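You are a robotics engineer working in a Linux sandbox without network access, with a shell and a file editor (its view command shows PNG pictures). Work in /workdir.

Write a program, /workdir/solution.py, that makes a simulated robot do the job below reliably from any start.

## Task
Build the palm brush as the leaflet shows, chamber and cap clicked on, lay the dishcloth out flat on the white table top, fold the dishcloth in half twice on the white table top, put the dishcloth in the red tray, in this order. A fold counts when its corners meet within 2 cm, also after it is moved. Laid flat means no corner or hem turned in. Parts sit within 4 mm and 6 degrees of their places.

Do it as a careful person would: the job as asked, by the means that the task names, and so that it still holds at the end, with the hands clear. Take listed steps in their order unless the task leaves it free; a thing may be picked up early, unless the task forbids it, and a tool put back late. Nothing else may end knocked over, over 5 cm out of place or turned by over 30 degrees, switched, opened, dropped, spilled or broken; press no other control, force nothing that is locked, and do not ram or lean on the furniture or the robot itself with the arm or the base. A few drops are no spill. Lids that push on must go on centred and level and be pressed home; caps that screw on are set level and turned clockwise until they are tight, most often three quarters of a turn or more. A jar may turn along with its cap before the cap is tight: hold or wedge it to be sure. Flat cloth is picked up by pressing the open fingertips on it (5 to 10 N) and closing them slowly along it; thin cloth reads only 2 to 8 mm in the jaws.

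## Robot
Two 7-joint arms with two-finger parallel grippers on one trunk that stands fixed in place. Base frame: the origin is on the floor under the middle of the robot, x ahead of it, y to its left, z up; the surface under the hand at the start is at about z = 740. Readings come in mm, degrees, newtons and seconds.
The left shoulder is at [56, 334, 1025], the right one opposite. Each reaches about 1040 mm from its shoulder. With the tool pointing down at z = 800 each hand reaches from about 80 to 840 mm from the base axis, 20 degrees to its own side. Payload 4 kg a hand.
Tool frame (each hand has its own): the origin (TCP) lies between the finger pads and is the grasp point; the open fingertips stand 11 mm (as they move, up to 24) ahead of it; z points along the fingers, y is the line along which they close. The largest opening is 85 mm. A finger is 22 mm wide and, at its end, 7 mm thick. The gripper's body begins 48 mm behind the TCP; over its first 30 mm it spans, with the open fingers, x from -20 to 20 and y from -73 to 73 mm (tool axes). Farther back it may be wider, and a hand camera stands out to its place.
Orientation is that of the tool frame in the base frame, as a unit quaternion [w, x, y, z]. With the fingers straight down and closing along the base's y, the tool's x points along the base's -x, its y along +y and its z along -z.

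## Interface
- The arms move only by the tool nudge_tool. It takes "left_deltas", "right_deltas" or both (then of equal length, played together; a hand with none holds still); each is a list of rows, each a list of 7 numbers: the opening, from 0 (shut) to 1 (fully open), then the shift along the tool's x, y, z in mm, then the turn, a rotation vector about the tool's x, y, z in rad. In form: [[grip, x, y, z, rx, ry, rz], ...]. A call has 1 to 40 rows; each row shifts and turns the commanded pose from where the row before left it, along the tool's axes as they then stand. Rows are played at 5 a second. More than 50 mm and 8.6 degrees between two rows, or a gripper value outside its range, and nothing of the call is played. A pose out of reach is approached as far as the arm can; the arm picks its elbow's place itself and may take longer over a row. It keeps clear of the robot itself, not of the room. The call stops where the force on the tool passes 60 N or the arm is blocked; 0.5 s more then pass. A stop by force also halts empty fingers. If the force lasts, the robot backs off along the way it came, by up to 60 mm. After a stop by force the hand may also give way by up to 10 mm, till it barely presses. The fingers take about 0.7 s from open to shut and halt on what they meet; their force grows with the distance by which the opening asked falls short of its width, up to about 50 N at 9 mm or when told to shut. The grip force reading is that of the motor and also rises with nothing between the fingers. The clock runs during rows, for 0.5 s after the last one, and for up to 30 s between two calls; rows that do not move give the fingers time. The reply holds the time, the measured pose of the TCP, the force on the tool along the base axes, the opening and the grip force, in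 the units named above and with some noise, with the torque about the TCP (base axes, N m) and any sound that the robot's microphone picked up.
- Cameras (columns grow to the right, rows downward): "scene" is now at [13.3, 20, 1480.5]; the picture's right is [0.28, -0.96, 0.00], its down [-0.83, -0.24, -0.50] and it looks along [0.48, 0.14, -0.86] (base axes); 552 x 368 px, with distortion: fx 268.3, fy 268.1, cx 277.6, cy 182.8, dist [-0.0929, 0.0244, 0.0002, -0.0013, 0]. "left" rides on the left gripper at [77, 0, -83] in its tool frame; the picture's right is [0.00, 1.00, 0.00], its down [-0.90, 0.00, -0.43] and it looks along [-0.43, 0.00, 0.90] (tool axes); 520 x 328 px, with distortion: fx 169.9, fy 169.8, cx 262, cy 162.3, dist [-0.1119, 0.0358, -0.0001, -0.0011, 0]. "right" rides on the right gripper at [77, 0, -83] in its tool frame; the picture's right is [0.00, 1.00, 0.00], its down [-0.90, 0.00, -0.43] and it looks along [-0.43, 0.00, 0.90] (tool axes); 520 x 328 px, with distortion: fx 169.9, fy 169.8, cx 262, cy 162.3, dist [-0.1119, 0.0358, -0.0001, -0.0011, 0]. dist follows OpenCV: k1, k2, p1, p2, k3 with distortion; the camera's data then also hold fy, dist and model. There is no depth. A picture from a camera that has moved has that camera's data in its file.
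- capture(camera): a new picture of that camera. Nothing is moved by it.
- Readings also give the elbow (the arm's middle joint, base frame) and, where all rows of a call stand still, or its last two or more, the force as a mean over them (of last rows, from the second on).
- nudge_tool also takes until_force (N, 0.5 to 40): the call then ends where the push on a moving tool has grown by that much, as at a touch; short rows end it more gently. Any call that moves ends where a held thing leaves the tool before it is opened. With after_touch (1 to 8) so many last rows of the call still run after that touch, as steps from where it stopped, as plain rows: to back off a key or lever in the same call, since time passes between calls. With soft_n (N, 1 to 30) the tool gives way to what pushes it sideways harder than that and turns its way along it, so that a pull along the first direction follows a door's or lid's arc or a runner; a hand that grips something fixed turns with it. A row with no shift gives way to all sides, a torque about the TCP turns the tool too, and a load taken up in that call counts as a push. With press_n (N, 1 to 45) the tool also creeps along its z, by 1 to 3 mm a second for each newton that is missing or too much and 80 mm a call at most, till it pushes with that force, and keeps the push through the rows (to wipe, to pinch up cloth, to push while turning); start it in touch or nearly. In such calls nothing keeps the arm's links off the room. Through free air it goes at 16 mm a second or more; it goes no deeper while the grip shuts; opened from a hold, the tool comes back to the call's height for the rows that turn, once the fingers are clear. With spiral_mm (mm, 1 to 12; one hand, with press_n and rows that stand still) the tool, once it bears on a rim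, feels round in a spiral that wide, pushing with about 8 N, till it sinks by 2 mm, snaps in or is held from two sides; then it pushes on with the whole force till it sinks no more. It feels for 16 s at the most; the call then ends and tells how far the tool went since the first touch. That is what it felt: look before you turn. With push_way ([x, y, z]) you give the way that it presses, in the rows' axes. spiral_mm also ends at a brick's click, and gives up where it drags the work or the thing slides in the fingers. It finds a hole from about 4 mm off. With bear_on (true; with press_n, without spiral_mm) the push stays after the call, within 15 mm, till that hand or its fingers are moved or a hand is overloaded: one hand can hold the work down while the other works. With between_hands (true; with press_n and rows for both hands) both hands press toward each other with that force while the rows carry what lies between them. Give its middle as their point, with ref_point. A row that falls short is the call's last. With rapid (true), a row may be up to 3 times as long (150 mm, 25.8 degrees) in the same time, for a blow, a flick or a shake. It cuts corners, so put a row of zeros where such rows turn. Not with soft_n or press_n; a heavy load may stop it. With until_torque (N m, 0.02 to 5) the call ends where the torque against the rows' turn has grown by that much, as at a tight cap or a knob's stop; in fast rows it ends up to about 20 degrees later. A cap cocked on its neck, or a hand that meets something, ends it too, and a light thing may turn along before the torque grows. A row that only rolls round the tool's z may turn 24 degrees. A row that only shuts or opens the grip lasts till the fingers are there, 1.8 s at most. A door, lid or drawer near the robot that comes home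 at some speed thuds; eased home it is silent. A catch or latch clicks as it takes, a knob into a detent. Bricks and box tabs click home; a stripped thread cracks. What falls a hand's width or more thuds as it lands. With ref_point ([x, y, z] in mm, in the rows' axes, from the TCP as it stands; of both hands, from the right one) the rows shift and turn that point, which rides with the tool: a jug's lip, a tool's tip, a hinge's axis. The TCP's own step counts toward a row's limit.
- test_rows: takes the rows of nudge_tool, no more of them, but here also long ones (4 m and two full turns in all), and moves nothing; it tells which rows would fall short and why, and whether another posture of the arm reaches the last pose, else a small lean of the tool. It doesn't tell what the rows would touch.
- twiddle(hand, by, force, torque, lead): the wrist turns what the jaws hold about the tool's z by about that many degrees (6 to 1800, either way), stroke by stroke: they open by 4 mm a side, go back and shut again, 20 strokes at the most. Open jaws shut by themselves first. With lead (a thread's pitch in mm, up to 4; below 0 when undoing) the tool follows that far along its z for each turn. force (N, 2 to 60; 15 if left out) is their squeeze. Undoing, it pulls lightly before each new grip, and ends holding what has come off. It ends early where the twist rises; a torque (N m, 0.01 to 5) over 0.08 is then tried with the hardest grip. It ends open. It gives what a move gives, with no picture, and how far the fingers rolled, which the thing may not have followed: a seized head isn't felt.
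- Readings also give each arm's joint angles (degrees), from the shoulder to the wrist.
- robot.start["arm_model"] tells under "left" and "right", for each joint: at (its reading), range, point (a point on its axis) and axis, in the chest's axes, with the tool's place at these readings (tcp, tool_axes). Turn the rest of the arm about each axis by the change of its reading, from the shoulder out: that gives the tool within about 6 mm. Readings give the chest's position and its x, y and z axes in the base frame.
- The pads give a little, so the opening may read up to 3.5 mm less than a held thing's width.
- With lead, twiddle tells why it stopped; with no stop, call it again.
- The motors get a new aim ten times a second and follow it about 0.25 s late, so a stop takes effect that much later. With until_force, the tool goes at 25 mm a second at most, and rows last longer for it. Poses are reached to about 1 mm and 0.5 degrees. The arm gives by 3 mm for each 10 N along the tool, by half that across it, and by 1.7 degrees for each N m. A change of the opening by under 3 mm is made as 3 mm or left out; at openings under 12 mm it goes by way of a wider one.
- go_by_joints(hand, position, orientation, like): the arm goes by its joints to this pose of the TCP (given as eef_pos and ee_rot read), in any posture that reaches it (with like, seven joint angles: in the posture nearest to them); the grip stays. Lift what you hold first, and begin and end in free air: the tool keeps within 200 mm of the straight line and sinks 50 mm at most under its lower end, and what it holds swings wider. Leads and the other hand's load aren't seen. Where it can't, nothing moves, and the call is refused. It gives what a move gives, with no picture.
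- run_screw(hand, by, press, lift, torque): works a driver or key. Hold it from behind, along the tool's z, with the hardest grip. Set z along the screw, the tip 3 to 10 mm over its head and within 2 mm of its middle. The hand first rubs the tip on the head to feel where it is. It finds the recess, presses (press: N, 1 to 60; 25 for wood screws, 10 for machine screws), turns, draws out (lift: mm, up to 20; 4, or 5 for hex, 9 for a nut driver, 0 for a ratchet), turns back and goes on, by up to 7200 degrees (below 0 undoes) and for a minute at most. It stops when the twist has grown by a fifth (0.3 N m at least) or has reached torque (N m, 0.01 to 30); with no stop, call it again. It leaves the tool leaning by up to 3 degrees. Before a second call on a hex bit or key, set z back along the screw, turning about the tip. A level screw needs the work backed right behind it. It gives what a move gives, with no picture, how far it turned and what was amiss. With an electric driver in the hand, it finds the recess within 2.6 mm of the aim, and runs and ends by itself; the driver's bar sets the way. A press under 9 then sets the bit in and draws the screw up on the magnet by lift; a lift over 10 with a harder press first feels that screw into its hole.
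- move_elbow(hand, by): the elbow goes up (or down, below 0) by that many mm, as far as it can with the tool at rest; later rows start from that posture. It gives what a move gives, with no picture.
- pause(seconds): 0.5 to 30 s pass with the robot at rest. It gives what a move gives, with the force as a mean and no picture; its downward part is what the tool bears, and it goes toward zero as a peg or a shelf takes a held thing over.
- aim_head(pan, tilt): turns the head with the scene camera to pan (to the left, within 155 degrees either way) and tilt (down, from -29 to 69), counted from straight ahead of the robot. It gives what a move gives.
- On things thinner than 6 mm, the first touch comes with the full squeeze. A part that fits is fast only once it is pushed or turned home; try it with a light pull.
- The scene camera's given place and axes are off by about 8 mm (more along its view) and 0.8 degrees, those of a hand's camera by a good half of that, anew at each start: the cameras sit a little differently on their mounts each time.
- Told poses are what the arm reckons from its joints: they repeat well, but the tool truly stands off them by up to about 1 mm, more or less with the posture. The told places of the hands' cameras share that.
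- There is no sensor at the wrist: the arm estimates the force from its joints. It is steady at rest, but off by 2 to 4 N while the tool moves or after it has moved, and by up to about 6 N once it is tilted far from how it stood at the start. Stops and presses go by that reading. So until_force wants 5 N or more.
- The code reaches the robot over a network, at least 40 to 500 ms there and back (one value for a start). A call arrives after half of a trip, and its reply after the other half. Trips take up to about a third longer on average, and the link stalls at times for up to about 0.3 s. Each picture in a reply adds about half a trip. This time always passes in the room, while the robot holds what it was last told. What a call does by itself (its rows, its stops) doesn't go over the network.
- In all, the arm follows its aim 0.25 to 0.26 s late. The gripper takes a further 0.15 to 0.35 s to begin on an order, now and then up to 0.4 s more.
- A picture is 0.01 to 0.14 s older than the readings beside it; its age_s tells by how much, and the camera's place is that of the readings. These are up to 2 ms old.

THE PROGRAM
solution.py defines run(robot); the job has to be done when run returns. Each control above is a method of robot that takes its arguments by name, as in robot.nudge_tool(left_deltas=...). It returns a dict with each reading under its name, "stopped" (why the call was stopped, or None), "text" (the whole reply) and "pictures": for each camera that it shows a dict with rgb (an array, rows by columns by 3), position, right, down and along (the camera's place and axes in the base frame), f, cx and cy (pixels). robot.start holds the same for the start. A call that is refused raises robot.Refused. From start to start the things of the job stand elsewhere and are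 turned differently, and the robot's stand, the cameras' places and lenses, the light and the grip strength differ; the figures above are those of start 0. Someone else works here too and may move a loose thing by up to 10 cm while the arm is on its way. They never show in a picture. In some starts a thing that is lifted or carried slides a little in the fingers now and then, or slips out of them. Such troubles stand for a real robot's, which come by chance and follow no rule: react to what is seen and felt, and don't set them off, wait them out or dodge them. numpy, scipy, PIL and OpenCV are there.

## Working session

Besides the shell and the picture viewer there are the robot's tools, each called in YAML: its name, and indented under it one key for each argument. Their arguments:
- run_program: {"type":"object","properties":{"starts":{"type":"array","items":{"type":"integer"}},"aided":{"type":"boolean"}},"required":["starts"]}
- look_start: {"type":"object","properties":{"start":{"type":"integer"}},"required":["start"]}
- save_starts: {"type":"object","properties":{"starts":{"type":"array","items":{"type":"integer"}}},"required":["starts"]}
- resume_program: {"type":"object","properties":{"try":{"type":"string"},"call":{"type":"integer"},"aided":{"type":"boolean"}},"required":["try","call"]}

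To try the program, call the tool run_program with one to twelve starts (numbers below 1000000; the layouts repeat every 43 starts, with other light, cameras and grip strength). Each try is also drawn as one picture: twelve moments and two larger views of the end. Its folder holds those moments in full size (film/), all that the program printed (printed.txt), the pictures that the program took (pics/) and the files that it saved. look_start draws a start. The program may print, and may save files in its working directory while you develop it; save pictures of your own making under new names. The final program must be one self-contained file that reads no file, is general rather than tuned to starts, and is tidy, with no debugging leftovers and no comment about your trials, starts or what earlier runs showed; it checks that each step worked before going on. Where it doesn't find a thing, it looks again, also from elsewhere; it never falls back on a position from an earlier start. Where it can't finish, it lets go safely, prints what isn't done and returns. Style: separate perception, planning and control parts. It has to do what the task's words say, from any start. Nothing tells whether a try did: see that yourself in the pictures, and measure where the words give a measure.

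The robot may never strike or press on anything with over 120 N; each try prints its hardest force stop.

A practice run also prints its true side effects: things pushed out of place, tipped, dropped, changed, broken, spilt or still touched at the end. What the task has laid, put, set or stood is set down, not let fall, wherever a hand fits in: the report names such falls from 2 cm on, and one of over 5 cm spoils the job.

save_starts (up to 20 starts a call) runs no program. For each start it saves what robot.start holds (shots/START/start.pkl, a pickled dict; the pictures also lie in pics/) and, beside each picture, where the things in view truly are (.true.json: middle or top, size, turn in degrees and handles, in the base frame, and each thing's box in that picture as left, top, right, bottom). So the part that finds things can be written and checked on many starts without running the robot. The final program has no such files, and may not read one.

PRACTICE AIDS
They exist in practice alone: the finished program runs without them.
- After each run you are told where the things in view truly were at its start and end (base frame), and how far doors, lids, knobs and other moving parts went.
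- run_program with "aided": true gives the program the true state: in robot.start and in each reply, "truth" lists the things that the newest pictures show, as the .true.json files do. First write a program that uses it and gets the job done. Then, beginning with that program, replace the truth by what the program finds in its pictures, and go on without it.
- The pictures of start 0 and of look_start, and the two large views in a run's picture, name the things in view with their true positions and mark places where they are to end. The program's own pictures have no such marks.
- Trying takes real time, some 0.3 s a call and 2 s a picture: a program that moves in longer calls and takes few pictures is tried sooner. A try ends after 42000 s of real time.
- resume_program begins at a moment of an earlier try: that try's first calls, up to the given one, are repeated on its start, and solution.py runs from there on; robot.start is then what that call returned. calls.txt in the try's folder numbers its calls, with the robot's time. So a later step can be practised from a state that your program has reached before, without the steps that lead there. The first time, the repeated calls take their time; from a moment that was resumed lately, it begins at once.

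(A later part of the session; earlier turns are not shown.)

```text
The job is done.

start 1036: the program ran to its end; ended at 633 s after 320 calls; force stops 0; side effects: none; picture: runs/168_start1036/film.png
truly, at the start (base frame, mm): drip dish middle [580.0, -78.0, 756.0], turned 168.0 degrees; drain grid middle [572.0, 119.0, 748.0], turned -139.0 degrees; bristle head middle [614.0, 254.0, 758.0], turned -154.0 degrees; soap chamber middle [456.0, 232.0, 759.0], turned -48.0 degrees; push cap middle [675.0, 96.0, 750.0], turned 93.0 degrees; dishcloth middle [600.0, -263.0, 759.0], its own corners [[546.0, -236.0, 741.0], [555.0, -336.0, 741.0], [715.0, -317.0, 742.0], [617.0, -139.0, 763.0]], 30% lying open; white table top top [610.0, 150.0, 740.0], turned 90.0 degrees; set tray top [358.0, 69.0, 744.0], turned -93.0 degrees; sandal soap middle [455.0, 315.0, 749.0], turned -81.0 degrees; rose soap middle [370.0, 315.0, 749.0], turned -95.0 degrees; red tray middle [358.0, 69.0, 754.0], turned -93.0 degrees; sampler box right back ear middle [511.0, 414.0, 741.0], turned to 0.0 degrees (shut 90.0, open 0.0); sampler box right side middle [422.0, 414.0, 741.0], turned to -0.0 degrees (shut 90.0, open 0.0); sampler box right lid wing middle [598.0, 425.0, 741.0], turned to 0.0 degrees (shut 90.0, open 0.0); sampler box right front ear middle [332.0, 414.0, 741.0], turned to -0.0 degrees (shut 90.0, open 0.0); sampler box back wall middle [512.0, 520.0, 741.0], turned to -0.0 degrees (shut 90.0, open 0.0)
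truly, at the end (base frame, mm): drip dish middle [580.0, -78.0, 756.0], turned 168.0 degrees; bristle head middle [580.0, -78.0, 782.0], turned 175.0 degrees; soap chamber middle [580.0, -78.0, 812.0], turned -75.0 degrees; push cap middle [580.0, -78.0, 835.0], turned 76.0 degrees; dishcloth middle [359.0, 65.0, 748.0], its own corners [[436.0, 126.0, 749.0], [434.0, 129.0, 745.0], [433.0, 130.0, 746.0], [437.0, 127.0, 748.0]], 26% lying open; white table top top [610.0, 150.0, 740.0], turned 90.0 degrees; set tray top [358.0, 69.0, 744.0], turned -93.0 degrees; sampler box left side middle [422.0, 626.0, 741.0], turned to -0.0 degrees (shut 90.0, open 0.0); sampler box left front ear middle [332.0, 626.0, 741.0], turned to -0.0 degrees (shut 90.0, open 0.0); sampler box middle [422.0, 520.0, 741.0], turned -90.0 degrees; sampler box front wall middle [333.0, 520.0, 741.0], turned to -0.0 degrees (shut 90.0, open 0.0); neem soap middle [415.0, 725.0, 749.0], turned -88.0 degrees; sampler box wall top middle [305.0, 520.0, 741.0], turned to -0.0 degrees (shut 90.0, open 0.0); lemon soap middle [330.0, 725.0, 749.0], turned -102.0 degrees; sampler box left back ear middle [511.0, 626.0, 741.0], turned to 0.0 degrees (shut 90.0, open 0.0); sampler box inner wall middle [278.0, 520.0, 741.0], turned to -0.0 degrees (shut 90.0, open 0.0)
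truly, parts that move: sampler box right back ear turns from 90 (shut) to 0 (open) degrees: 0 at the start, 0 to 0 on the way, 0 at the end; sampler box right side turns from 90 (shut) to 0 (open) degrees: -0 at the start, -0 to -0 on the way, -0 at the end; sampler box right lid wing turns from 90 (shut) to 0 (open) degrees: 0 at the start, 0 to 0 on the way, 0 at the end; sampler box right front ear turns from 90 (shut) to 0 (open) degrees: -0 at the start, -0 to -0 on the way, -0 at the end; sampler box back wall turns from 90 (shut) to 0 (open) degrees: -0 at the start, -0 to -0 on the way, -0 at the end; sampler box left side turns from 90 (shut) to 0 (open) degrees: -0 at the start, -0 to -0 on the way, -0 at the end; sampler box left front ear turns from 90 (shut) to 0 (open) degrees: -0 at the start, -0 to -0 on the way, -0 at the end; sampler box front wall turns from 90 (shut) to 0 (open) degrees: -0 at the start, -0 to -0 on the way, -0 at the end
The drain grid is in place.
The bristle head is in place.
The soap chamber is in place.
The push cap is in place.
The job is done.

start 1037: the program ran to its end; ended at 613 s after 339 calls; force stops 0; side effects: none; picture: runs/168_start1037/film.png
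truly, at the start (base frame, mm): drip dish middle [553.0, 116.0, 756.0], turned -100.0 degrees; drain grid middle [591.0, 211.0, 748.0], turned -179.0 degrees; bristle head middle [672.0, 175.0, 758.0], turned -65.0 degrees; soap chamber middle [582.0, 7.0, 759.0], turned 68.0 degrees; push cap middle [537.0, 334.0, 750.0], turned -26.0 degrees; dishcloth middle [536.0, -181.0, 761.0], its own corners [[492.0, -155.0, 741.0], [514.0, -250.0, 744.0], [612.0, -215.0, 741.0], [598.0, -60.0, 754.0]], 26% lying open; white table top top [610.0, 250.0, 740.0], turned 90.0 degrees; set tray top [354.0, 182.0, 744.0], turned -86.0 degrees; sandal soap middle [455.0, 415.0, 749.0], turned -81.0 degrees; rose soap middle [370.0, 415.0, 749.0], turned -95.0 degrees; sampler box right back ear middle [511.0, 514.0, 741.0], turned to 0.0 degrees (shut 90.0, open 0.0); sampler box right side middle [422.0, 514.0, 741.0], turned to -0.0 degrees (shut 90.0, open 0.0); red tray middle [354.0, 182.0, 754.0], turned -86.0 degrees; sampler box right lid wing middle [598.0, 525.0, 741.0], turned to 0.0 degrees (shut 90.0, open 0.0); sampler box right front ear middle [332.0, 514.0, 741.0], turned to -0.0 degrees (shut 90.0, open 0.0); sampler box back wall middle [511.0, 620.0, 741.0], turned to -0.0 degrees (shut 90.0, open 0.0)
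truly, at the end (base frame, mm): drip dish middle [554.0, 116.0, 756.0], turned -101.0 degrees; bristle head middle [555.0, 116.0, 782.0], turned 24.0 degrees; soap chamber middle [555.0, 116.0, 812.0], turned 82.0 degrees; push cap middle [555.0, 116.0, 835.0], turned -47.0 degrees; dishcloth middle [363.0, 191.0, 748.0], its own corners [[418.0, 268.0, 754.0], [419.0, 277.0, 745.0], [416.0, 276.0, 750.0], [417.0, 273.0, 754.0]], 26% lying open; white table top top [610.0, 250.0, 740.0], turned 90.0 degrees; set tray top [354.0, 182.0, 744.0], turned -86.0 degrees; sampler box middle [422.0, 620.0, 741.0], turned -90.0 degrees; sampler box front wall middle [333.0, 620.0, 741.0], turned to -0.0 degrees (shut 90.0, open 0.0); sampler box wall top middle [305.0, 620.0, 741.0], turned to -0.0 degrees (shut 90.0, open 0.0); sampler box right side middle [422.0, 514.0, 741.0], turned to -0.0 degrees (shut 90.0, open 0.0); sampler box right front ear middle [332.0, 514.0, 741.0], turned to -0.0 degrees (shut 90.0, open 0.0); sampler box inner wall middle [277.0, 620.0, 741.0], turned to -0.0 degrees (shut 90.0, open 0.0); sampler box back wall middle [511.0, 620.0, 741.0], turned to -0.0 degrees (shut 90.0, open 0.0); sampler box left side middle [422.0, 726.0, 741.0], turned to -0.0 degrees (shut 90.0, open 0.0); sampler box left front ear middle [332.0, 726.0, 741.0], turned to -0.0 degrees (shut 90.0, open 0.0)
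truly, parts that move: sampler box right back ear turns from 90 (shut) to 0 (open) degrees: 0 at the start, 0 to 0 on the way, 0 at the end; sampler box right side turns from 90 (shut) to 0 (open) degrees: -0 at the start, -0 to -0 on the way, -0 at the end; sampler box right lid wing turns from 90 (shut) to 0 (open) degrees: 0 at the start, 0 to 0 on the way, 0 at the end; sampler box right front ear turns from 90 (shut) to 0 (open) degrees: -0 at the start, -0 to -0 on the way, -0 at the end; sampler box back wall turns from 90 (shut) to 0 (open) degrees: -0 at the start, -0 to -0 on the way, -0 at the end; sampler box front wall turns from 90 (shut) to 0 (open) degrees: -0 at the start, -0 to -0 on the way, -0 at the end; sampler box wall top turns from 90 (shut) to 0 (open) degrees: -0 at the start, -0 to -0 on the way, -0 at the end; sampler box inner wall turns from 90 (shut) to 0 (open) degrees: -0 at the start, -0 to -0 on the way, -0 at the end
The drain grid is in place.
fit the bristle head: the fingers missed the bristle head
The bristle head is in place.
The soap chamber is in place.
The push cap is in place.
check the brush: the brush stood 2.8 mm off the middle
The job is done.

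start 1038: the program ran to its end; ended at 586 s after 297 calls; force stops 0; side effects: none; picture: runs/168_start1038/film.png
truly, at the start (base frame, mm): drip dish middle [670.0, 124.0, 756.0], turned -28.0 degrees; drain grid middle [777.0, 288.0, 748.0], turned 8.0 degrees; bristle head middle [672.0, 340.0, 758.0], turned 23.0 degrees; soap chamber middle [653.0, 22.0, 759.0], turned -91.0 degrees; push cap middle [701.0, 224.0, 750.0], turned 121.0 degrees; dishcloth middle [645.0, -237.0, 761.0], its own corners [[599.0, -199.0, 741.0], [610.0, -298.0, 741.0], [732.0, -310.0, 741.0], [660.0, -114.0, 741.0]], 33% lying open; white table top top [710.0, 200.0, 740.0], turned 90.0 degrees; set tray top [446.0, 104.0, 744.0], turned -85.0 degrees; rose soap middle [470.0, 365.0, 749.0], turned -95.0 degrees; sandal soap middle [555.0, 365.0, 749.0], turned -81.0 degrees; red tray middle [446.0, 104.0, 754.0], turned -85.0 degrees; sampler box right side middle [522.0, 464.0, 741.0], turned to -0.0 degrees (shut 90.0, open 0.0); sampler box right front ear middle [432.0, 464.0, 741.0], turned to -0.0 degrees (shut 90.0, open 0.0); sampler box right back ear middle [611.0, 464.0, 741.0], turned to 0.0 degrees (shut 90.0, open 0.0); sampler box right lid wing middle [698.0, 475.0, 741.0], turned to 0.0 degrees (shut 90.0, open 0.0)
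truly, at the end (base frame, mm): drip dish middle [671.0, 124.0, 756.0], turned -28.0 degrees; bristle head middle [670.0, 125.0, 782.0], turned 123.0 degrees; soap chamber middle [670.0, 125.0, 812.0], turned -83.0 degrees; push cap middle [670.0, 125.0, 835.0], turned 23.0 degrees; dishcloth middle [449.0, 102.0, 748.0], its own corners [[516.0, 178.0, 746.0], [520.0, 163.0, 745.0], [519.0, 162.0, 747.0], [518.0, 177.0, 745.0]], 26% lying open; white table top top [710.0, 200.0, 740.0], turned 90.0 degrees; set tray top [446.0, 104.0, 744.0], turned -85.0 degrees; sampler box inner wall middle [377.0, 570.0, 741.0], turned to -0.0 degrees (shut 90.0, open 0.0); sampler box wall top middle [405.0, 570.0, 741.0], turned to -0.0 degrees (shut 90.0, open 0.0); sampler box front wall middle [433.0, 570.0, 741.0], turned to -0.0 degrees (shut 90.0, open 0.0); sampler box left front ear middle [432.0, 676.0, 741.0], turned to -0.0 degrees (shut 90.0, open 0.0); sampler box middle [522.0, 570.0, 741.0], turned -90.0 degrees; sampler box right front ear middle [432.0, 464.0, 741.0], turned to -0.0 degrees (shut 90.0, open 0.0); sampler box left side middle [522.0, 676.0, 741.0], turned to -0.0 degrees (shut 90.0, open 0.0); lemon soap middle [430.0, 775.0, 749.0], turned -102.0 degrees; sampler box right side middle [522.0, 464.0, 741.0], turned to -0.0 degrees (shut 90.0, open 0.0)
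truly, parts that move: sampler box right side turns from 90 (shut) to 0 (open) degrees: -0 at the start, -0 to -0 on the way, -0 at the end; sampler box right front ear turns from 90 (shut) to 0 (open) degrees: -0 at the start, -0 to -0 on the way, -0 at the end; sampler box right back ear turns from 90 (shut) to 0 (open) degrees: 0 at the start, 0 to 0 on the way, 0 at the end; sampler box right lid wing turns from 90 (shut) to 0 (open) degrees: 0 at the start, 0 to 0 on the way, 0 at the end; sampler box inner wall turns from 90 (shut) to 0 (open) degrees: -0 at the start, -0 to -0 on the way, -0 at the end; sampler box wall top turns from 90 (shut) to 0 (open) degrees: -0 at the start, -0 to -0 on the way, -0 at the end; sampler box front wall turns from 90 (shut) to 0 (open) degrees: -0 at the start, -0 to -0 on the way, -0 at the end; sampler box left front ear turns from 90 (shut) to 0 (open) degrees: -0 at the start, -0 to -0 on the way, -0 at the end
The drain grid is in place.
The bristle head is in place.
The soap chamber is in place.
The push cap is in place.
check the brush: the brush stood 2.8 mm off the middle
The job is done.

start 1039: the program ran to its end; ended at 677 s after 335 calls; force stops 0; side effects: none; picture: runs/168_start1039/film.png
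truly, at the start (base frame, mm): drip dish middle [537.0, -63.0, 756.0], turned 146.0 degrees; drain grid middle [649.0, 301.0, 748.0], turned -134.0 degrees; bristle head middle [510.0, 210.0, 758.0], turned 90.0 degrees; soap chamber middle [589.0, 200.0, 759.0], turned -138.0 degrees; push cap middle [681.0, 70.0, 750.0], turned 1.0 degrees; dishcloth middle [611.0, -288.0, 758.0], its own corners [[567.0, -252.0, 741.0], [554.0, -344.0, 741.0], [673.0, -333.0, 741.0], [633.0, -177.0, 741.0]], 30% lying open; white table top top [610.0, 150.0, 740.0], turned 90.0 degrees; set tray top [343.0, 69.0, 744.0], turned -90.0 degrees; sandal soap middle [455.0, 315.0, 749.0], turned -81.0 degrees; rose soap middle [370.0, 315.0, 749.0], turned -95.0 degrees; sampler box right back ear middle [511.0, 414.0, 741.0], turned to 0.0 degrees (shut 90.0, open 0.0); red tray middle [343.0, 69.0, 754.0], turned -90.0 degrees; sampler box right side middle [422.0, 414.0, 741.0], turned to -0.0 degrees (shut 90.0, open 0.0); sampler box right lid wing middle [598.0, 425.0, 741.0], turned to 0.0 degrees (shut 90.0, open 0.0); sampler box right front ear middle [332.0, 414.0, 741.0], turned to -0.0 degrees (shut 90.0, open 0.0); sampler box back wall middle [512.0, 520.0, 741.0], turned to -0.0 degrees (shut 90.0, open 0.0)
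truly, at the end (base frame, mm): drip dish middle [538.0, -63.0, 756.0], turned 146.0 degrees; bristle head middle [538.0, -64.0, 782.0], turned 64.0 degrees; soap chamber middle [538.0, -64.0, 812.0], turned -165.0 degrees; push cap middle [538.0, -64.0, 835.0], turned -16.0 degrees; dishcloth middle [346.0, 69.0, 748.0], its own corners [[416.0, 138.0, 751.0], [418.0, 140.0, 745.0], [418.0, 140.0, 748.0], [416.0, 137.0, 749.0]], 27% lying open; white table top top [610.0, 150.0, 740.0], turned 90.0 degrees; set tray top [343.0, 69.0, 744.0], turned -90.0 degrees; sampler box left side middle [422.0, 626.0, 741.0], turned to -0.0 degrees (shut 90.0, open 0.0); sampler box left front ear middle [332.0, 626.0, 741.0], turned to -0.0 degrees (shut 90.0, open 0.0); sampler box middle [422.0, 520.0, 741.0], turned -90.0 degrees; sampler box front wall middle [333.0, 520.0, 741.0], turned to -0.0 degrees (shut 90.0, open 0.0); neem soap middle [415.0, 725.0, 749.0], turned -88.0 degrees; sampler box wall top middle [305.0, 520.0, 741.0], turned to -0.0 degrees (shut 90.0, open 0.0); lemon soap middle [330.0, 725.0, 749.0], turned -102.0 degrees; sampler box left back ear middle [511.0, 626.0, 741.0], turned to 0.0 degrees (shut 90.0, open 0.0); sampler box inner wall middle [278.0, 520.0, 741.0], turned to -0.0 degrees (shut 90.0, open 0.0)
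truly, parts that move: sampler box right back ear turns from 90 (shut) to 0 (open) degrees: 0 at the start, 0 to 0 on the way, 0 at the end; sampler box right side turns from 90 (shut) to 0 (open) degrees: -0 at the start, -0 to -0 on the way, -0 at the end; sampler box right lid wing turns from 90 (shut) to 0 (open) degrees: 0 at the start, 0 to 0 on the way, 0 at the end; sampler box right front ear turns from 90 (shut) to 0 (open) degrees: -0 at the start, -0 to -0 on the way, -0 at the end; sampler box back wall turns from 90 (shut) to 0 (open) degrees: -0 at the start, -0 to -0 on the way, -0 at the end; sampler box left side turns from 90 (shut) to 0 (open) degrees: -0 at the start, -0 to -0 on the way, -0 at the end; sampler box left front ear turns from 90 (shut) to 0 (open) degrees: -0 at the start, -0 to -0 on the way, -0 at the end; sampler box front wall turns from 90 (shut) to 0 (open) degrees: -0 at the start, -0 to -0 on the way, -0 at the end
The drain grid is in place.
The bristle head is in place.
The soap chamber is in place.
The push cap is in place.
check the brush: the brush stood 2.4 mm off the middle
The job is done.

start 1040: the program ran to its end; ended at 575 s after 298 calls; force stops 0; side effects: none; picture: runs/168_start1040/film.png
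truly, at the start (base frame, mm): drip dish middle [572.0, 84.0, 756.0], turned 46.0 degrees; drain grid middle [724.0, 136.0, 748.0], turned 85.0 degrees; bristle head middle [627.0, -40.0, 758.0], turned -145.0 degrees; soap chamber middle [473.0, -97.0, 759.0], turned -10.0 degrees; push cap middle [602.0, 301.0, 750.0], turned -128.0 degrees; dishcloth middle [569.0, -280.0, 762.0], its own corners [[532.0, -222.0, 741.0], [527.0, -336.0, 746.0], [654.0, -329.0, 741.0], [658.0, -180.0, 754.0]], 25% lying open; white table top top [610.0, 150.0, 740.0], turned 90.0 degrees; set tray top [344.0, 89.0, 744.0], turned -94.0 degrees; sandal soap middle [455.0, 315.0, 749.0], turned -81.0 degrees; red tray middle [344.0, 89.0, 754.0], turned -94.0 degrees; rose soap middle [370.0, 315.0, 749.0], turned -95.0 degrees; sampler box right back ear middle [511.0, 414.0, 741.0], turned to 0.0 degrees (shut 90.0, open 0.0); sampler box right side middle [422.0, 414.0, 741.0], turned to -0.0 degrees (shut 90.0, open 0.0); sampler box right lid wing middle [598.0, 425.0, 741.0], turned to 0.0 degrees (shut 90.0, open 0.0); sampler box right front ear middle [332.0, 414.0, 741.0], turned to -0.0 degrees (shut 90.0, open 0.0); brush leaflet middle [886.0, 42.0, 873.0], turned -93.0 degrees
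truly, at the end (base frame, mm): drip dish middle [573.0, 84.0, 756.0], turned 46.0 degrees; bristle head middle [574.0, 83.0, 782.0], turned -133.0 degrees; soap chamber middle [574.0, 83.0, 812.0], turned 11.0 degrees; push cap middle [574.0, 83.0, 835.0], turned -151.0 degrees; dishcloth middle [348.0, 94.0, 748.0], its own corners [[418.0, 163.0, 755.0], [419.0, 165.0, 745.0], [422.0, 161.0, 745.0], [420.0, 163.0, 749.0]], 27% lying open; white table top top [610.0, 150.0, 740.0], turned 90.0 degrees; set tray top [344.0, 89.0, 744.0], turned -94.0 degrees; sampler box left side middle [422.0, 626.0, 741.0], turned to -0.0 degrees (shut 90.0, open 0.0); sampler box left front ear middle [332.0, 626.0, 741.0], turned to -0.0 degrees (shut 90.0, open 0.0); sampler box middle [422.0, 520.0, 741.0], turned -90.0 degrees; sampler box front wall middle [333.0, 520.0, 741.0], turned to -0.0 degrees (shut 90.0, open 0.0); neem soap middle [415.0, 725.0, 749.0], turned -88.0 degrees; sampler box wall top middle [305.0, 520.0, 741.0], turned to -0.0 degrees (shut 90.0, open 0.0); sampler box left back ear middle [511.0, 626.0, 741.0], turned to 0.0 degrees (shut 90.0, open 0.0); lemon soap middle [330.0, 725.0, 749.0], turned -102.0 degrees; sampler box inner wall middle [277.0, 520.0, 741.0], turned to -0.0 degrees (shut 90.0, open 0.0)
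truly, parts that move: sampler box right back ear turns from 90 (shut) to 0 (open) degrees: 0 at the start, 0 to 0 on the way, 0 at the end; sampler box right side turns from 90 (shut) to 0 (open) degrees: -0 at the start, -0 to -0 on the way, -0 at the end; sampler box right lid wing turns from 90 (shut) to 0 (open) degrees: 0 at the start, 0 to 0 on the way, 0 at the end; sampler box right front ear turns from 90 (shut) to 0 (open) degrees: -0 at the start, -0 to -0 on the way, -0 at the end; sampler box left side turns from 90 (shut) to 0 (open) degrees: -0 at the start, -0 to -0 on the way, -0 at the end; sampler box left front ear turns from 90 (shut) to 0 (open) degrees: -0 at the start, -0 to -0 on the way, -0 at the end; sampler box front wall turns from 90 (shut) to 0 (open) degrees: -0 at the start, -0 to -0 on the way, -0 at the end; sampler box wall top turns from 90 (shut) to 0 (open) degrees: -0 at the start, -0 to -0 on the way, -0 at the end
The drain grid is in place.
The bristle head is in place.
The soap chamber is in place.
The push cap is in place.
The job is done.

start 1041: the program ran to its end; ended at 1037 s after 509 calls; force stops 0; side effects: none; picture: runs/168_start1041/film.png
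truly, at the start (base frame, mm): drip dish middle [614.0, -41.0, 756.0], turned 76.0 degrees; drain grid middle [642.0, 222.0, 748.0], turned 97.0 degrees; bristle head middle [611.0, 123.0, 758.0], turned 105.0 degrees; soap chamber middle [739.0, 132.0, 759.0], turned -103.0 degrees; push cap middle [746.0, 49.0, 750.0], turned 151.0 degrees; dishcloth middle [647.0, -297.0, 758.0], its own corners [[606.0, -280.0, 741.0], [617.0, -375.0, 741.0], [791.0, -356.0, 742.0], [681.0, -155.0, 741.0]], 39% lying open; white table top top [660.0, 150.0, 740.0], turned 90.0 degrees; set tray top [396.0, 110.0, 744.0], turned -90.0 degrees; sandal soap middle [505.0, 315.0, 749.0], turned -81.0 degrees; rose soap middle [420.0, 315.0, 749.0], turned -95.0 degrees; red tray middle [396.0, 110.0, 754.0], turned -90.0 degrees; sampler box right side middle [472.0, 414.0, 741.0], turned to -0.0 degrees (shut 90.0, open 0.0); sampler box right back ear middle [561.0, 414.0, 741.0], turned to 0.0 degrees (shut 90.0, open 0.0); sampler box right front ear middle [382.0, 414.0, 741.0], turned to -0.0 degrees (shut 90.0, open 0.0); sampler box right lid wing middle [648.0, 425.0, 741.0], turned to 0.0 degrees (shut 90.0, open 0.0); sampler box middle [472.0, 520.0, 741.0], turned -90.0 degrees
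truly, at the end (base frame, mm): drip dish middle [615.0, -42.0, 756.0], turned 76.0 degrees; bristle head middle [614.0, -42.0, 782.0], turned 91.0 degrees; soap chamber middle [614.0, -42.0, 812.0], turned -121.0 degrees; push cap middle [614.0, -42.0, 835.0], turned 139.0 degrees; dishcloth middle [391.0, 105.0, 748.0], its own corners [[464.0, 173.0, 745.0], [465.0, 173.0, 746.0], [463.0, 170.0, 760.0], [447.0, 162.0, 745.0]], 25% lying open; white table top top [660.0, 150.0, 740.0], turned 90.0 degrees; set tray top [396.0, 110.0, 744.0], turned -90.0 degrees; sampler box left front ear middle [382.0, 626.0, 741.0], turned to -0.0 degrees (shut 90.0, open 0.0); sampler box front wall middle [383.0, 520.0, 741.0], turned to -0.0 degrees (shut 90.0, open 0.0); sampler box wall top middle [355.0, 520.0, 741.0], turned to -0.0 degrees (shut 90.0, open 0.0); sampler box left side middle [472.0, 626.0, 741.0], turned to -0.0 degrees (shut 90.0, open 0.0); sampler box inner wall middle [328.0, 520.0, 741.0], turned to -0.0 degrees (shut 90.0, open 0.0); lemon soap middle [380.0, 725.0, 749.0], turned -102.0 degrees; sampler box middle [472.0, 520.0, 741.0], turned -90.0 degrees; neem soap middle [465.0, 725.0, 749.0], turned -88.0 degrees; sampler box left back ear middle [561.0, 626.0, 741.0], turned to 0.0 degrees (shut 90.0, open 0.0)
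truly, parts that move: sampler box right side turns from 90 (shut) to 0 (open) degrees: -0 at the start, -0 to -0 on the way, -0 at the end; sampler box right back ear turns from 90 (shut) to 0 (open) degrees: 0 at the start, 0 to 0 on the way, 0 at the end; sampler box right front ear turns from 90 (shut) to 0 (open) degrees: -0 at the start, -0 to -0 on the way, -0 at the end; sampler box right lid wing turns from 90 (shut) to 0 (open) degrees: 0 at the start, 0 to 0 on the way, 0 at the end; sampler box left front ear turns from 90 (shut) to 0 (open) degrees: -0 at the start, -0 to -0 on the way, -0 at the end; sampler box front wall turns from 90 (shut) to 0 (open) degrees: -0 at the start, -0 to -0 on the way, -0 at the end; sampler box left side turns from 90 (shut) to 0 (open) degrees: -0 at the start, -0 to -0 on the way, -0 at the end; sampler box wall top turns from 90 (shut) to 0 (open) degrees: -0 at the start, -0 to -0 on the way, -0 at the end
fit the drain grid: the drain grid is not where it was seen
The drain grid is in place.
The bristle head is in place.
The soap chamber is in place.
The push cap is in place.
go on with the dishcloth: a hand holds too little of the cloth
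The job is done.

start 1042: the program ran to its end; ended at 626 s after 303 calls; force stops 0; side effects: none; picture: runs/168_start1042/film.png
truly, at the start (base frame, mm): drip dish middle [563.0, -31.0, 756.0], turned -72.0 degrees; drain grid middle [608.0, 271.0, 748.0], turned -67.0 degrees; bristle head middle [622.0, 96.0, 758.0], turned -144.0 degrees; soap chamber middle [509.0, 216.0, 759.0], turned -161.0 degrees; push cap middle [657.0, -19.0, 750.0], turned -118.0 degrees; dishcloth middle [518.0, -223.0, 758.0], its own corners [[465.0, -209.0, 741.0], [515.0, -290.0, 741.0], [638.0, -240.0, 741.0], [522.0, -71.0, 741.0]], 38% lying open; white table top top [610.0, 150.0, 740.0], turned 90.0 degrees; set tray top [343.0, 22.0, 744.0], turned -93.0 degrees; sandal soap middle [455.0, 315.0, 749.0], turned -81.0 degrees; rose soap middle [370.0, 315.0, 749.0], turned -95.0 degrees; sampler box right back ear middle [511.0, 414.0, 741.0], turned to 0.0 degrees (shut 90.0, open 0.0); sampler box right side middle [422.0, 414.0, 741.0], turned to -0.0 degrees (shut 90.0, open 0.0); sampler box right lid wing middle [598.0, 425.0, 741.0], turned to 0.0 degrees (shut 90.0, open 0.0); red tray middle [343.0, 22.0, 754.0], turned -93.0 degrees; sampler box right front ear middle [332.0, 414.0, 741.0], turned to -0.0 degrees (shut 90.0, open 0.0); sampler box back wall middle [512.0, 520.0, 741.0], turned to -0.0 degrees (shut 90.0, open 0.0)
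truly, at the end (base frame, mm): drip dish middle [563.0, -31.0, 756.0], turned -72.0 degrees; drain grid middle [563.0, -32.0, 756.0], turned -96.0 degrees; bristle head middle [563.0, -32.0, 782.0], turned -156.0 degrees; soap chamber middle [563.0, -32.0, 812.0], turned 179.0 degrees; push cap middle [563.0, -32.0, 835.0], turned -49.0 degrees; dishcloth middle [352.0, 29.0, 748.0], its own corners [[421.0, 98.0, 752.0], [423.0, 103.0, 745.0], [421.0, 101.0, 748.0], [424.0, 96.0, 750.0]], 26% lying open; white table top top [610.0, 150.0, 740.0], turned 90.0 degrees; set tray top [343.0, 22.0, 744.0], turned -93.0 degrees; sampler box left side middle [422.0, 626.0, 741.0], turned to -0.0 degrees (shut 90.0, open 0.0); sampler box left front ear middle [332.0, 626.0, 741.0], turned to -0.0 degrees (shut 90.0, open 0.0); sampler box middle [422.0, 520.0, 741.0], turned -90.0 degrees; sampler box front wall middle [333.0, 520.0, 741.0], turned to -0.0 degrees (shut 90.0, open 0.0); neem soap middle [415.0, 725.0, 749.0], turned -88.0 degrees; sampler box wall top middle [305.0, 520.0, 741.0], turned to -0.0 degrees (shut 90.0, open 0.0); sampler box left back ear middle [511.0, 626.0, 741.0], turned to 0.0 degrees (shut 90.0, open 0.0); lemon soap middle [330.0, 725.0, 749.0], turned -102.0 degrees
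truly, parts that move: sampler box right back ear turns from 90 (shut) to 0 (open) degrees: 0 at the start, 0 to 0 on the way, 0 at the end; sampler box right side turns from 90 (shut) to 0 (open) degrees: -0 at the start, -0 to -0 on the way, -0 at the end; sampler box right lid wing turns from 90 (shut) to 0 (open) degrees: 0 at the start, 0 to 0 on the way, 0 at the end; sampler box right front ear turns from 90 (shut) to 0 (open) degrees: -0 at the start, -0 to -0 on the way, -0 at the end; sampler box back wall turns from 90 (shut) to 0 (open) degrees: -0 at the start, -0 to -0 on the way, -0 at the end; sampler box left side turns from 90 (shut) to 0 (open) degrees: -0 at the start, -0 to -0 on the way, -0 at the end; sampler box left front ear turns from 90 (shut) to 0 (open) degrees: -0 at the start, -0 to -0 on the way, -0 at the end; sampler box front wall turns from 90 (shut) to 0 (open) degrees: -0 at the start, -0 to -0 on the way, -0 at the end
The drain grid is in place.
The bristle head is in place.
The soap chamber is in place.
The push cap is in place.
check the brush: the brush stood 2.6 mm off the middle
The job is done.
```

```bash
cd /workdir && ls && ls f tools && wc -l solution.py && cat tools/seq.py
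```

```text
d
f
mk
pics
runs
shots
solution.py
src
start0
tools
v
f:
00_head.py
10_geometry.py
20_view.py
25_tray.py
27_parts.py
30_cloth.py
50_reach.py
52_brushplan.py
54_clothplan.py
56_edgeplan.py
60_control.py
62_fingers.py
70_job.py
72_brush.py
74_cloth.py
80_run.py

tools:
armcheck.py
bench.py
cl1.py
cl2.py
close.py
cones.py
cq.py
cz.py
dr.py
ed.py
eg.py
f1.py
f2.py
f3.py
fw.py
hang.py
hv.py
judge.py
kin.py
kinds.py
lg
lib.py
m.py
montage.py
pk
plancheck.py
rl.py
seq.py
sh.py
sl.py
sm
stages.py
sv.py
truth.py
2456 solution.py
import sys; sys.path.insert(0,'/workdir/tools')
from stages import *
def calib(d):
    err={}
    for h in HANDS:
        vs=[lv(f) for f in sorted(glob.glob(d+f'/pics/*_{h}.png'))[1:5]]
        err[h]=fit_tray(vs,find_tray(*vs))[1]
    return err
def pairs(d,first=0,high=False):
    err=calib(d)
    for f in sorted(glob.glob(d+'/pics/*_left.png'),key=lambda f:int(os.path.basename(f).split('_')[0]))[5:]:
        n=int(os.path.basename(f).split('_')[0]); g=d+'/pics/%03d_right.png'%(n+1)
        if n<first or not all(map(os.path.exists,(g,f[:-4]+'.json',g[:-4]+'.json'))): continue
        vs=[lv(f,err['left'],W),lv(g,err['right'],W)]
        if high and min(v.tool.tcp[2] for v in vs)<860: continue
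        yield n,vs
if __name__=='__main__':
    d='/workdir/runs/'+sys.argv[1]; ims=[]
    for n,vs in pairs(d,int(sys.argv[2])):
        c=find_cloth(vs,Table(205,-640))
        if c is None: continue
        im=pic(vs,c.centre,175,1.25); cv2.putText(im,f'{n}',(3,12),0,.4,(0,0,0)); ims.append(im)
        fr=c.frame(90); print(n,c.centre.round(),fr.sides.round(),fr.cuts.round(),round(c.area/CLOTH_SIDE**2,3),[int(v.tool.tcp[2]) for v in vs])
    sheet(ims,5)
```

```bash
cd /workdir; cat runs/168_start1041/printed.txt; ls runs/168_start1041 runs/168_start1041/pics | head -30; ls runs/168_start1041/pics | wc -l; python tools/seq.py 168_start1041 40; cat tools/hang.py
```

```text
fit the drain grid: the drain grid is not where it was seen
The drain grid is in place.
The bristle head is in place.
The soap chamber is in place.
The push cap is in place.
go on with the dishcloth: a hand holds too little of the cloth
The job is done.
runs/168_start1041:
calls.txt
film
film.png
pics
printed.txt
solution.py

runs/168_start1041/pics:
000_left.json
000_left.png
000_right.json
000_right.png
000_scene.json
000_scene.png
004_scene.json
004_scene.png
006_left.json
006_left.png
009_left.json
009_left.png
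011_left.json
011_left.png
014_left.json
014_left.png
017_scene.json
017_scene.png
018_scene.json
018_scene.png
021_right.json
242
163 [ 682. -266.] [241. 100. 179. 114.] [9. 2. 2. 6.] 0.281 [926, 923]
176 [ 460. -292.] [206. 182. 124. 184.] [3. 5. 3. 2.] 0.404 [892, 896]
184 [ 524. -272.] [250. 149. 188. 248.] [ 6.  4.  1. 14.] 0.567 [897, 896]
202 [ 508. -252.] [291. 298. 293. 295.] [ 4.  0. 10.  2.] 0.986 [897, 896]
217 [ 514. -244.] [292. 295. 297. 296.] [1. 1. 8. 3.] 0.986 [897, 895]
224 [ 516. -243.] [292. 295. 295. 296.] [1. 2. 8. 2.] 0.99 [897, 895]
228 [ 510. -325.] [134. 286. 143. 300.] [8. 7. 8. 9.] 0.419 [782, 783]
242 [ 459. -257.] [141. 303. 149. 299.] [0. 7. 1. 1.] 0.498 [896, 896]
250 [ 391. -268.] [141. 300. 147. 297.] [0. 8. 1. 0.] 0.494 [896, 895]
257 [ 390. -247.] [142. 298. 148. 300.] [1. 8. 2. 1.] 0.494 [895, 895]
262 [ 324. -274.] [103. 148.  98. 148.] [8. 2. 2. 1.] 0.172 [823, 823]
282 [ 455. -248.] [153. 153. 149. 144.] [ 1. 13.  3.  2.] 0.246 [895, 896]
291 [ 423. -252.] [149. 151. 139. 157.] [16.  3.  2.  2.] 0.244 [896, 895]
299 [ 426. -249.] [142. 145. 152. 152.] [ 1.  1.  1. 12.] 0.245 [896, 896]
306 [ 316. -249.] [141. 147. 153. 150.] [ 2.  1.  2. 11.] 0.245 [896, 894]
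310 [ 320. -248.] [164. 109. 149. 145.] [2. 6. 1. 5.] 0.255 [824, 823]
329 [ 561. -275.] [145. 127. 120. 149.] [8. 0. 3. 2.] 0.221 [895, 895]
336 [ 467. -259.] [180. 151. 201. 150.] [ 1. 21.  3. 13.] 0.344 [895, 894]
358 [ 367. -257.] [198. 119. 172.  78.] [6. 7. 2. 5.] 0.249 [896, 894]
365 [ 359. -246.] [163. 118. 295. 113.] [ 0.  0.  0. 22.] 0.259 [896, 896]
373 [ 351. -246.] [167. 123. 292. 114.] [ 1.  0.  1. 21.] 0.269 [896, 896]
391 [ 414. -272.] [255. 141. 272. 128.] [2. 3. 1. 9.] 0.417 [897, 896]
398 [ 390. -265.] [272. 143. 290. 139.] [17.  3.  1. 16.] 0.443 [895, 896]
405 [ 430. -261.] [284. 140. 295. 148.] [13.  2.  2. 10.] 0.465 [896, 895]
438 [ 504. -253.] [293. 294. 295. 294.] [7. 1. 1. 1.] 0.981 [896, 895]
441 [ 504. -253.] [293. 295. 295. 293.] [7. 1. 1. 1.] 0.98 [897, 896]
445 [ 504. -175.] [141. 276. 149. 287.] [10.  6.  7.  6.] 0.441 [781, 782]
458 [ 456. -258.] [139. 304. 149. 304.] [ 1.  1.  3. 12.] 0.499 [895, 896]
465 [ 394. -268.] [138. 302. 146. 303.] [ 1.  0.  3. 11.] 0.496 [896, 895]
473 [ 393. -248.] [142. 302. 148. 304.] [ 2.  1.  4. 12.] 0.497 [895, 895]
478 [ 328. -249.] [157. 157. 142. 152.] [9. 3. 1. 1.] 0.258 [824, 823]
500 [ 475. -243.] [143. 150. 151. 149.] [ 6. 11.  2.  5.] 0.244 [898, 894]
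507 [ 417. -249.] [143. 150. 148. 154.] [5. 3. 2. 9.] 0.248 [896, 896]
516 [ 421. -250.] [145. 151. 148. 150.] [3. 1. 9. 5.] 0.245 [896, 895]
523 [ 318. -254.] [144. 142. 147. 148.] [3. 2. 5. 2.] 0.241 [895, 895]
526 [ 323. -253.] [173. 103. 143. 144.] [1. 0. 1. 6.] 0.245 [823, 823]
536 [ 221. -115.] [242.  51. 430. 150.] [ 1.  5.  2. 63.] 0.113 [954, 949]
548 [383.  97.] [136. 148. 150. 156.] [ 4.  2.  4. 10.] 0.241 [896, 897]
557 [386. 102.] [134. 153. 150. 153.] [1. 1. 7. 8.] 0.247 [896, 894]
import sys; sys.path.insert(0,'/workdir/tools')
from stages import *
def hanging(d):
    for f in sorted(glob.glob(d+'/pics/*_left.json'),key=lambda f:int(os.path.basename(f).split('_')[0])):
        p=json.load(open(f)); n=int(os.path.basename(f).split('_')[0]); g=d+'/pics/%03d_right.png'%(n+1)
        if p['along'][1]<-0.85 and p['down'][2]>0.8 and os.path.exists(g[:-4]+'.json'):
            yield n,[lv(f[:-4]+'png',width=4),lv(g,width=4)]
if __name__=='__main__':
    ims=[]
    for d in sum((G(p+'*') for p in sys.argv[1:]),[]):
        for n,vs in hanging(d):
            im=np.hstack([v.rgb[20:210,185:365] for v in vs]); im=cv2.resize(im,None,fx=.62,fy=.62,interpolation=cv2.INTER_AREA)
            cv2.putText(im,d.split('/')[-1].replace('_start',' '),(3,10),0,.36,(255,255,0)); ims.append(im)
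    sheet(ims,6)
```

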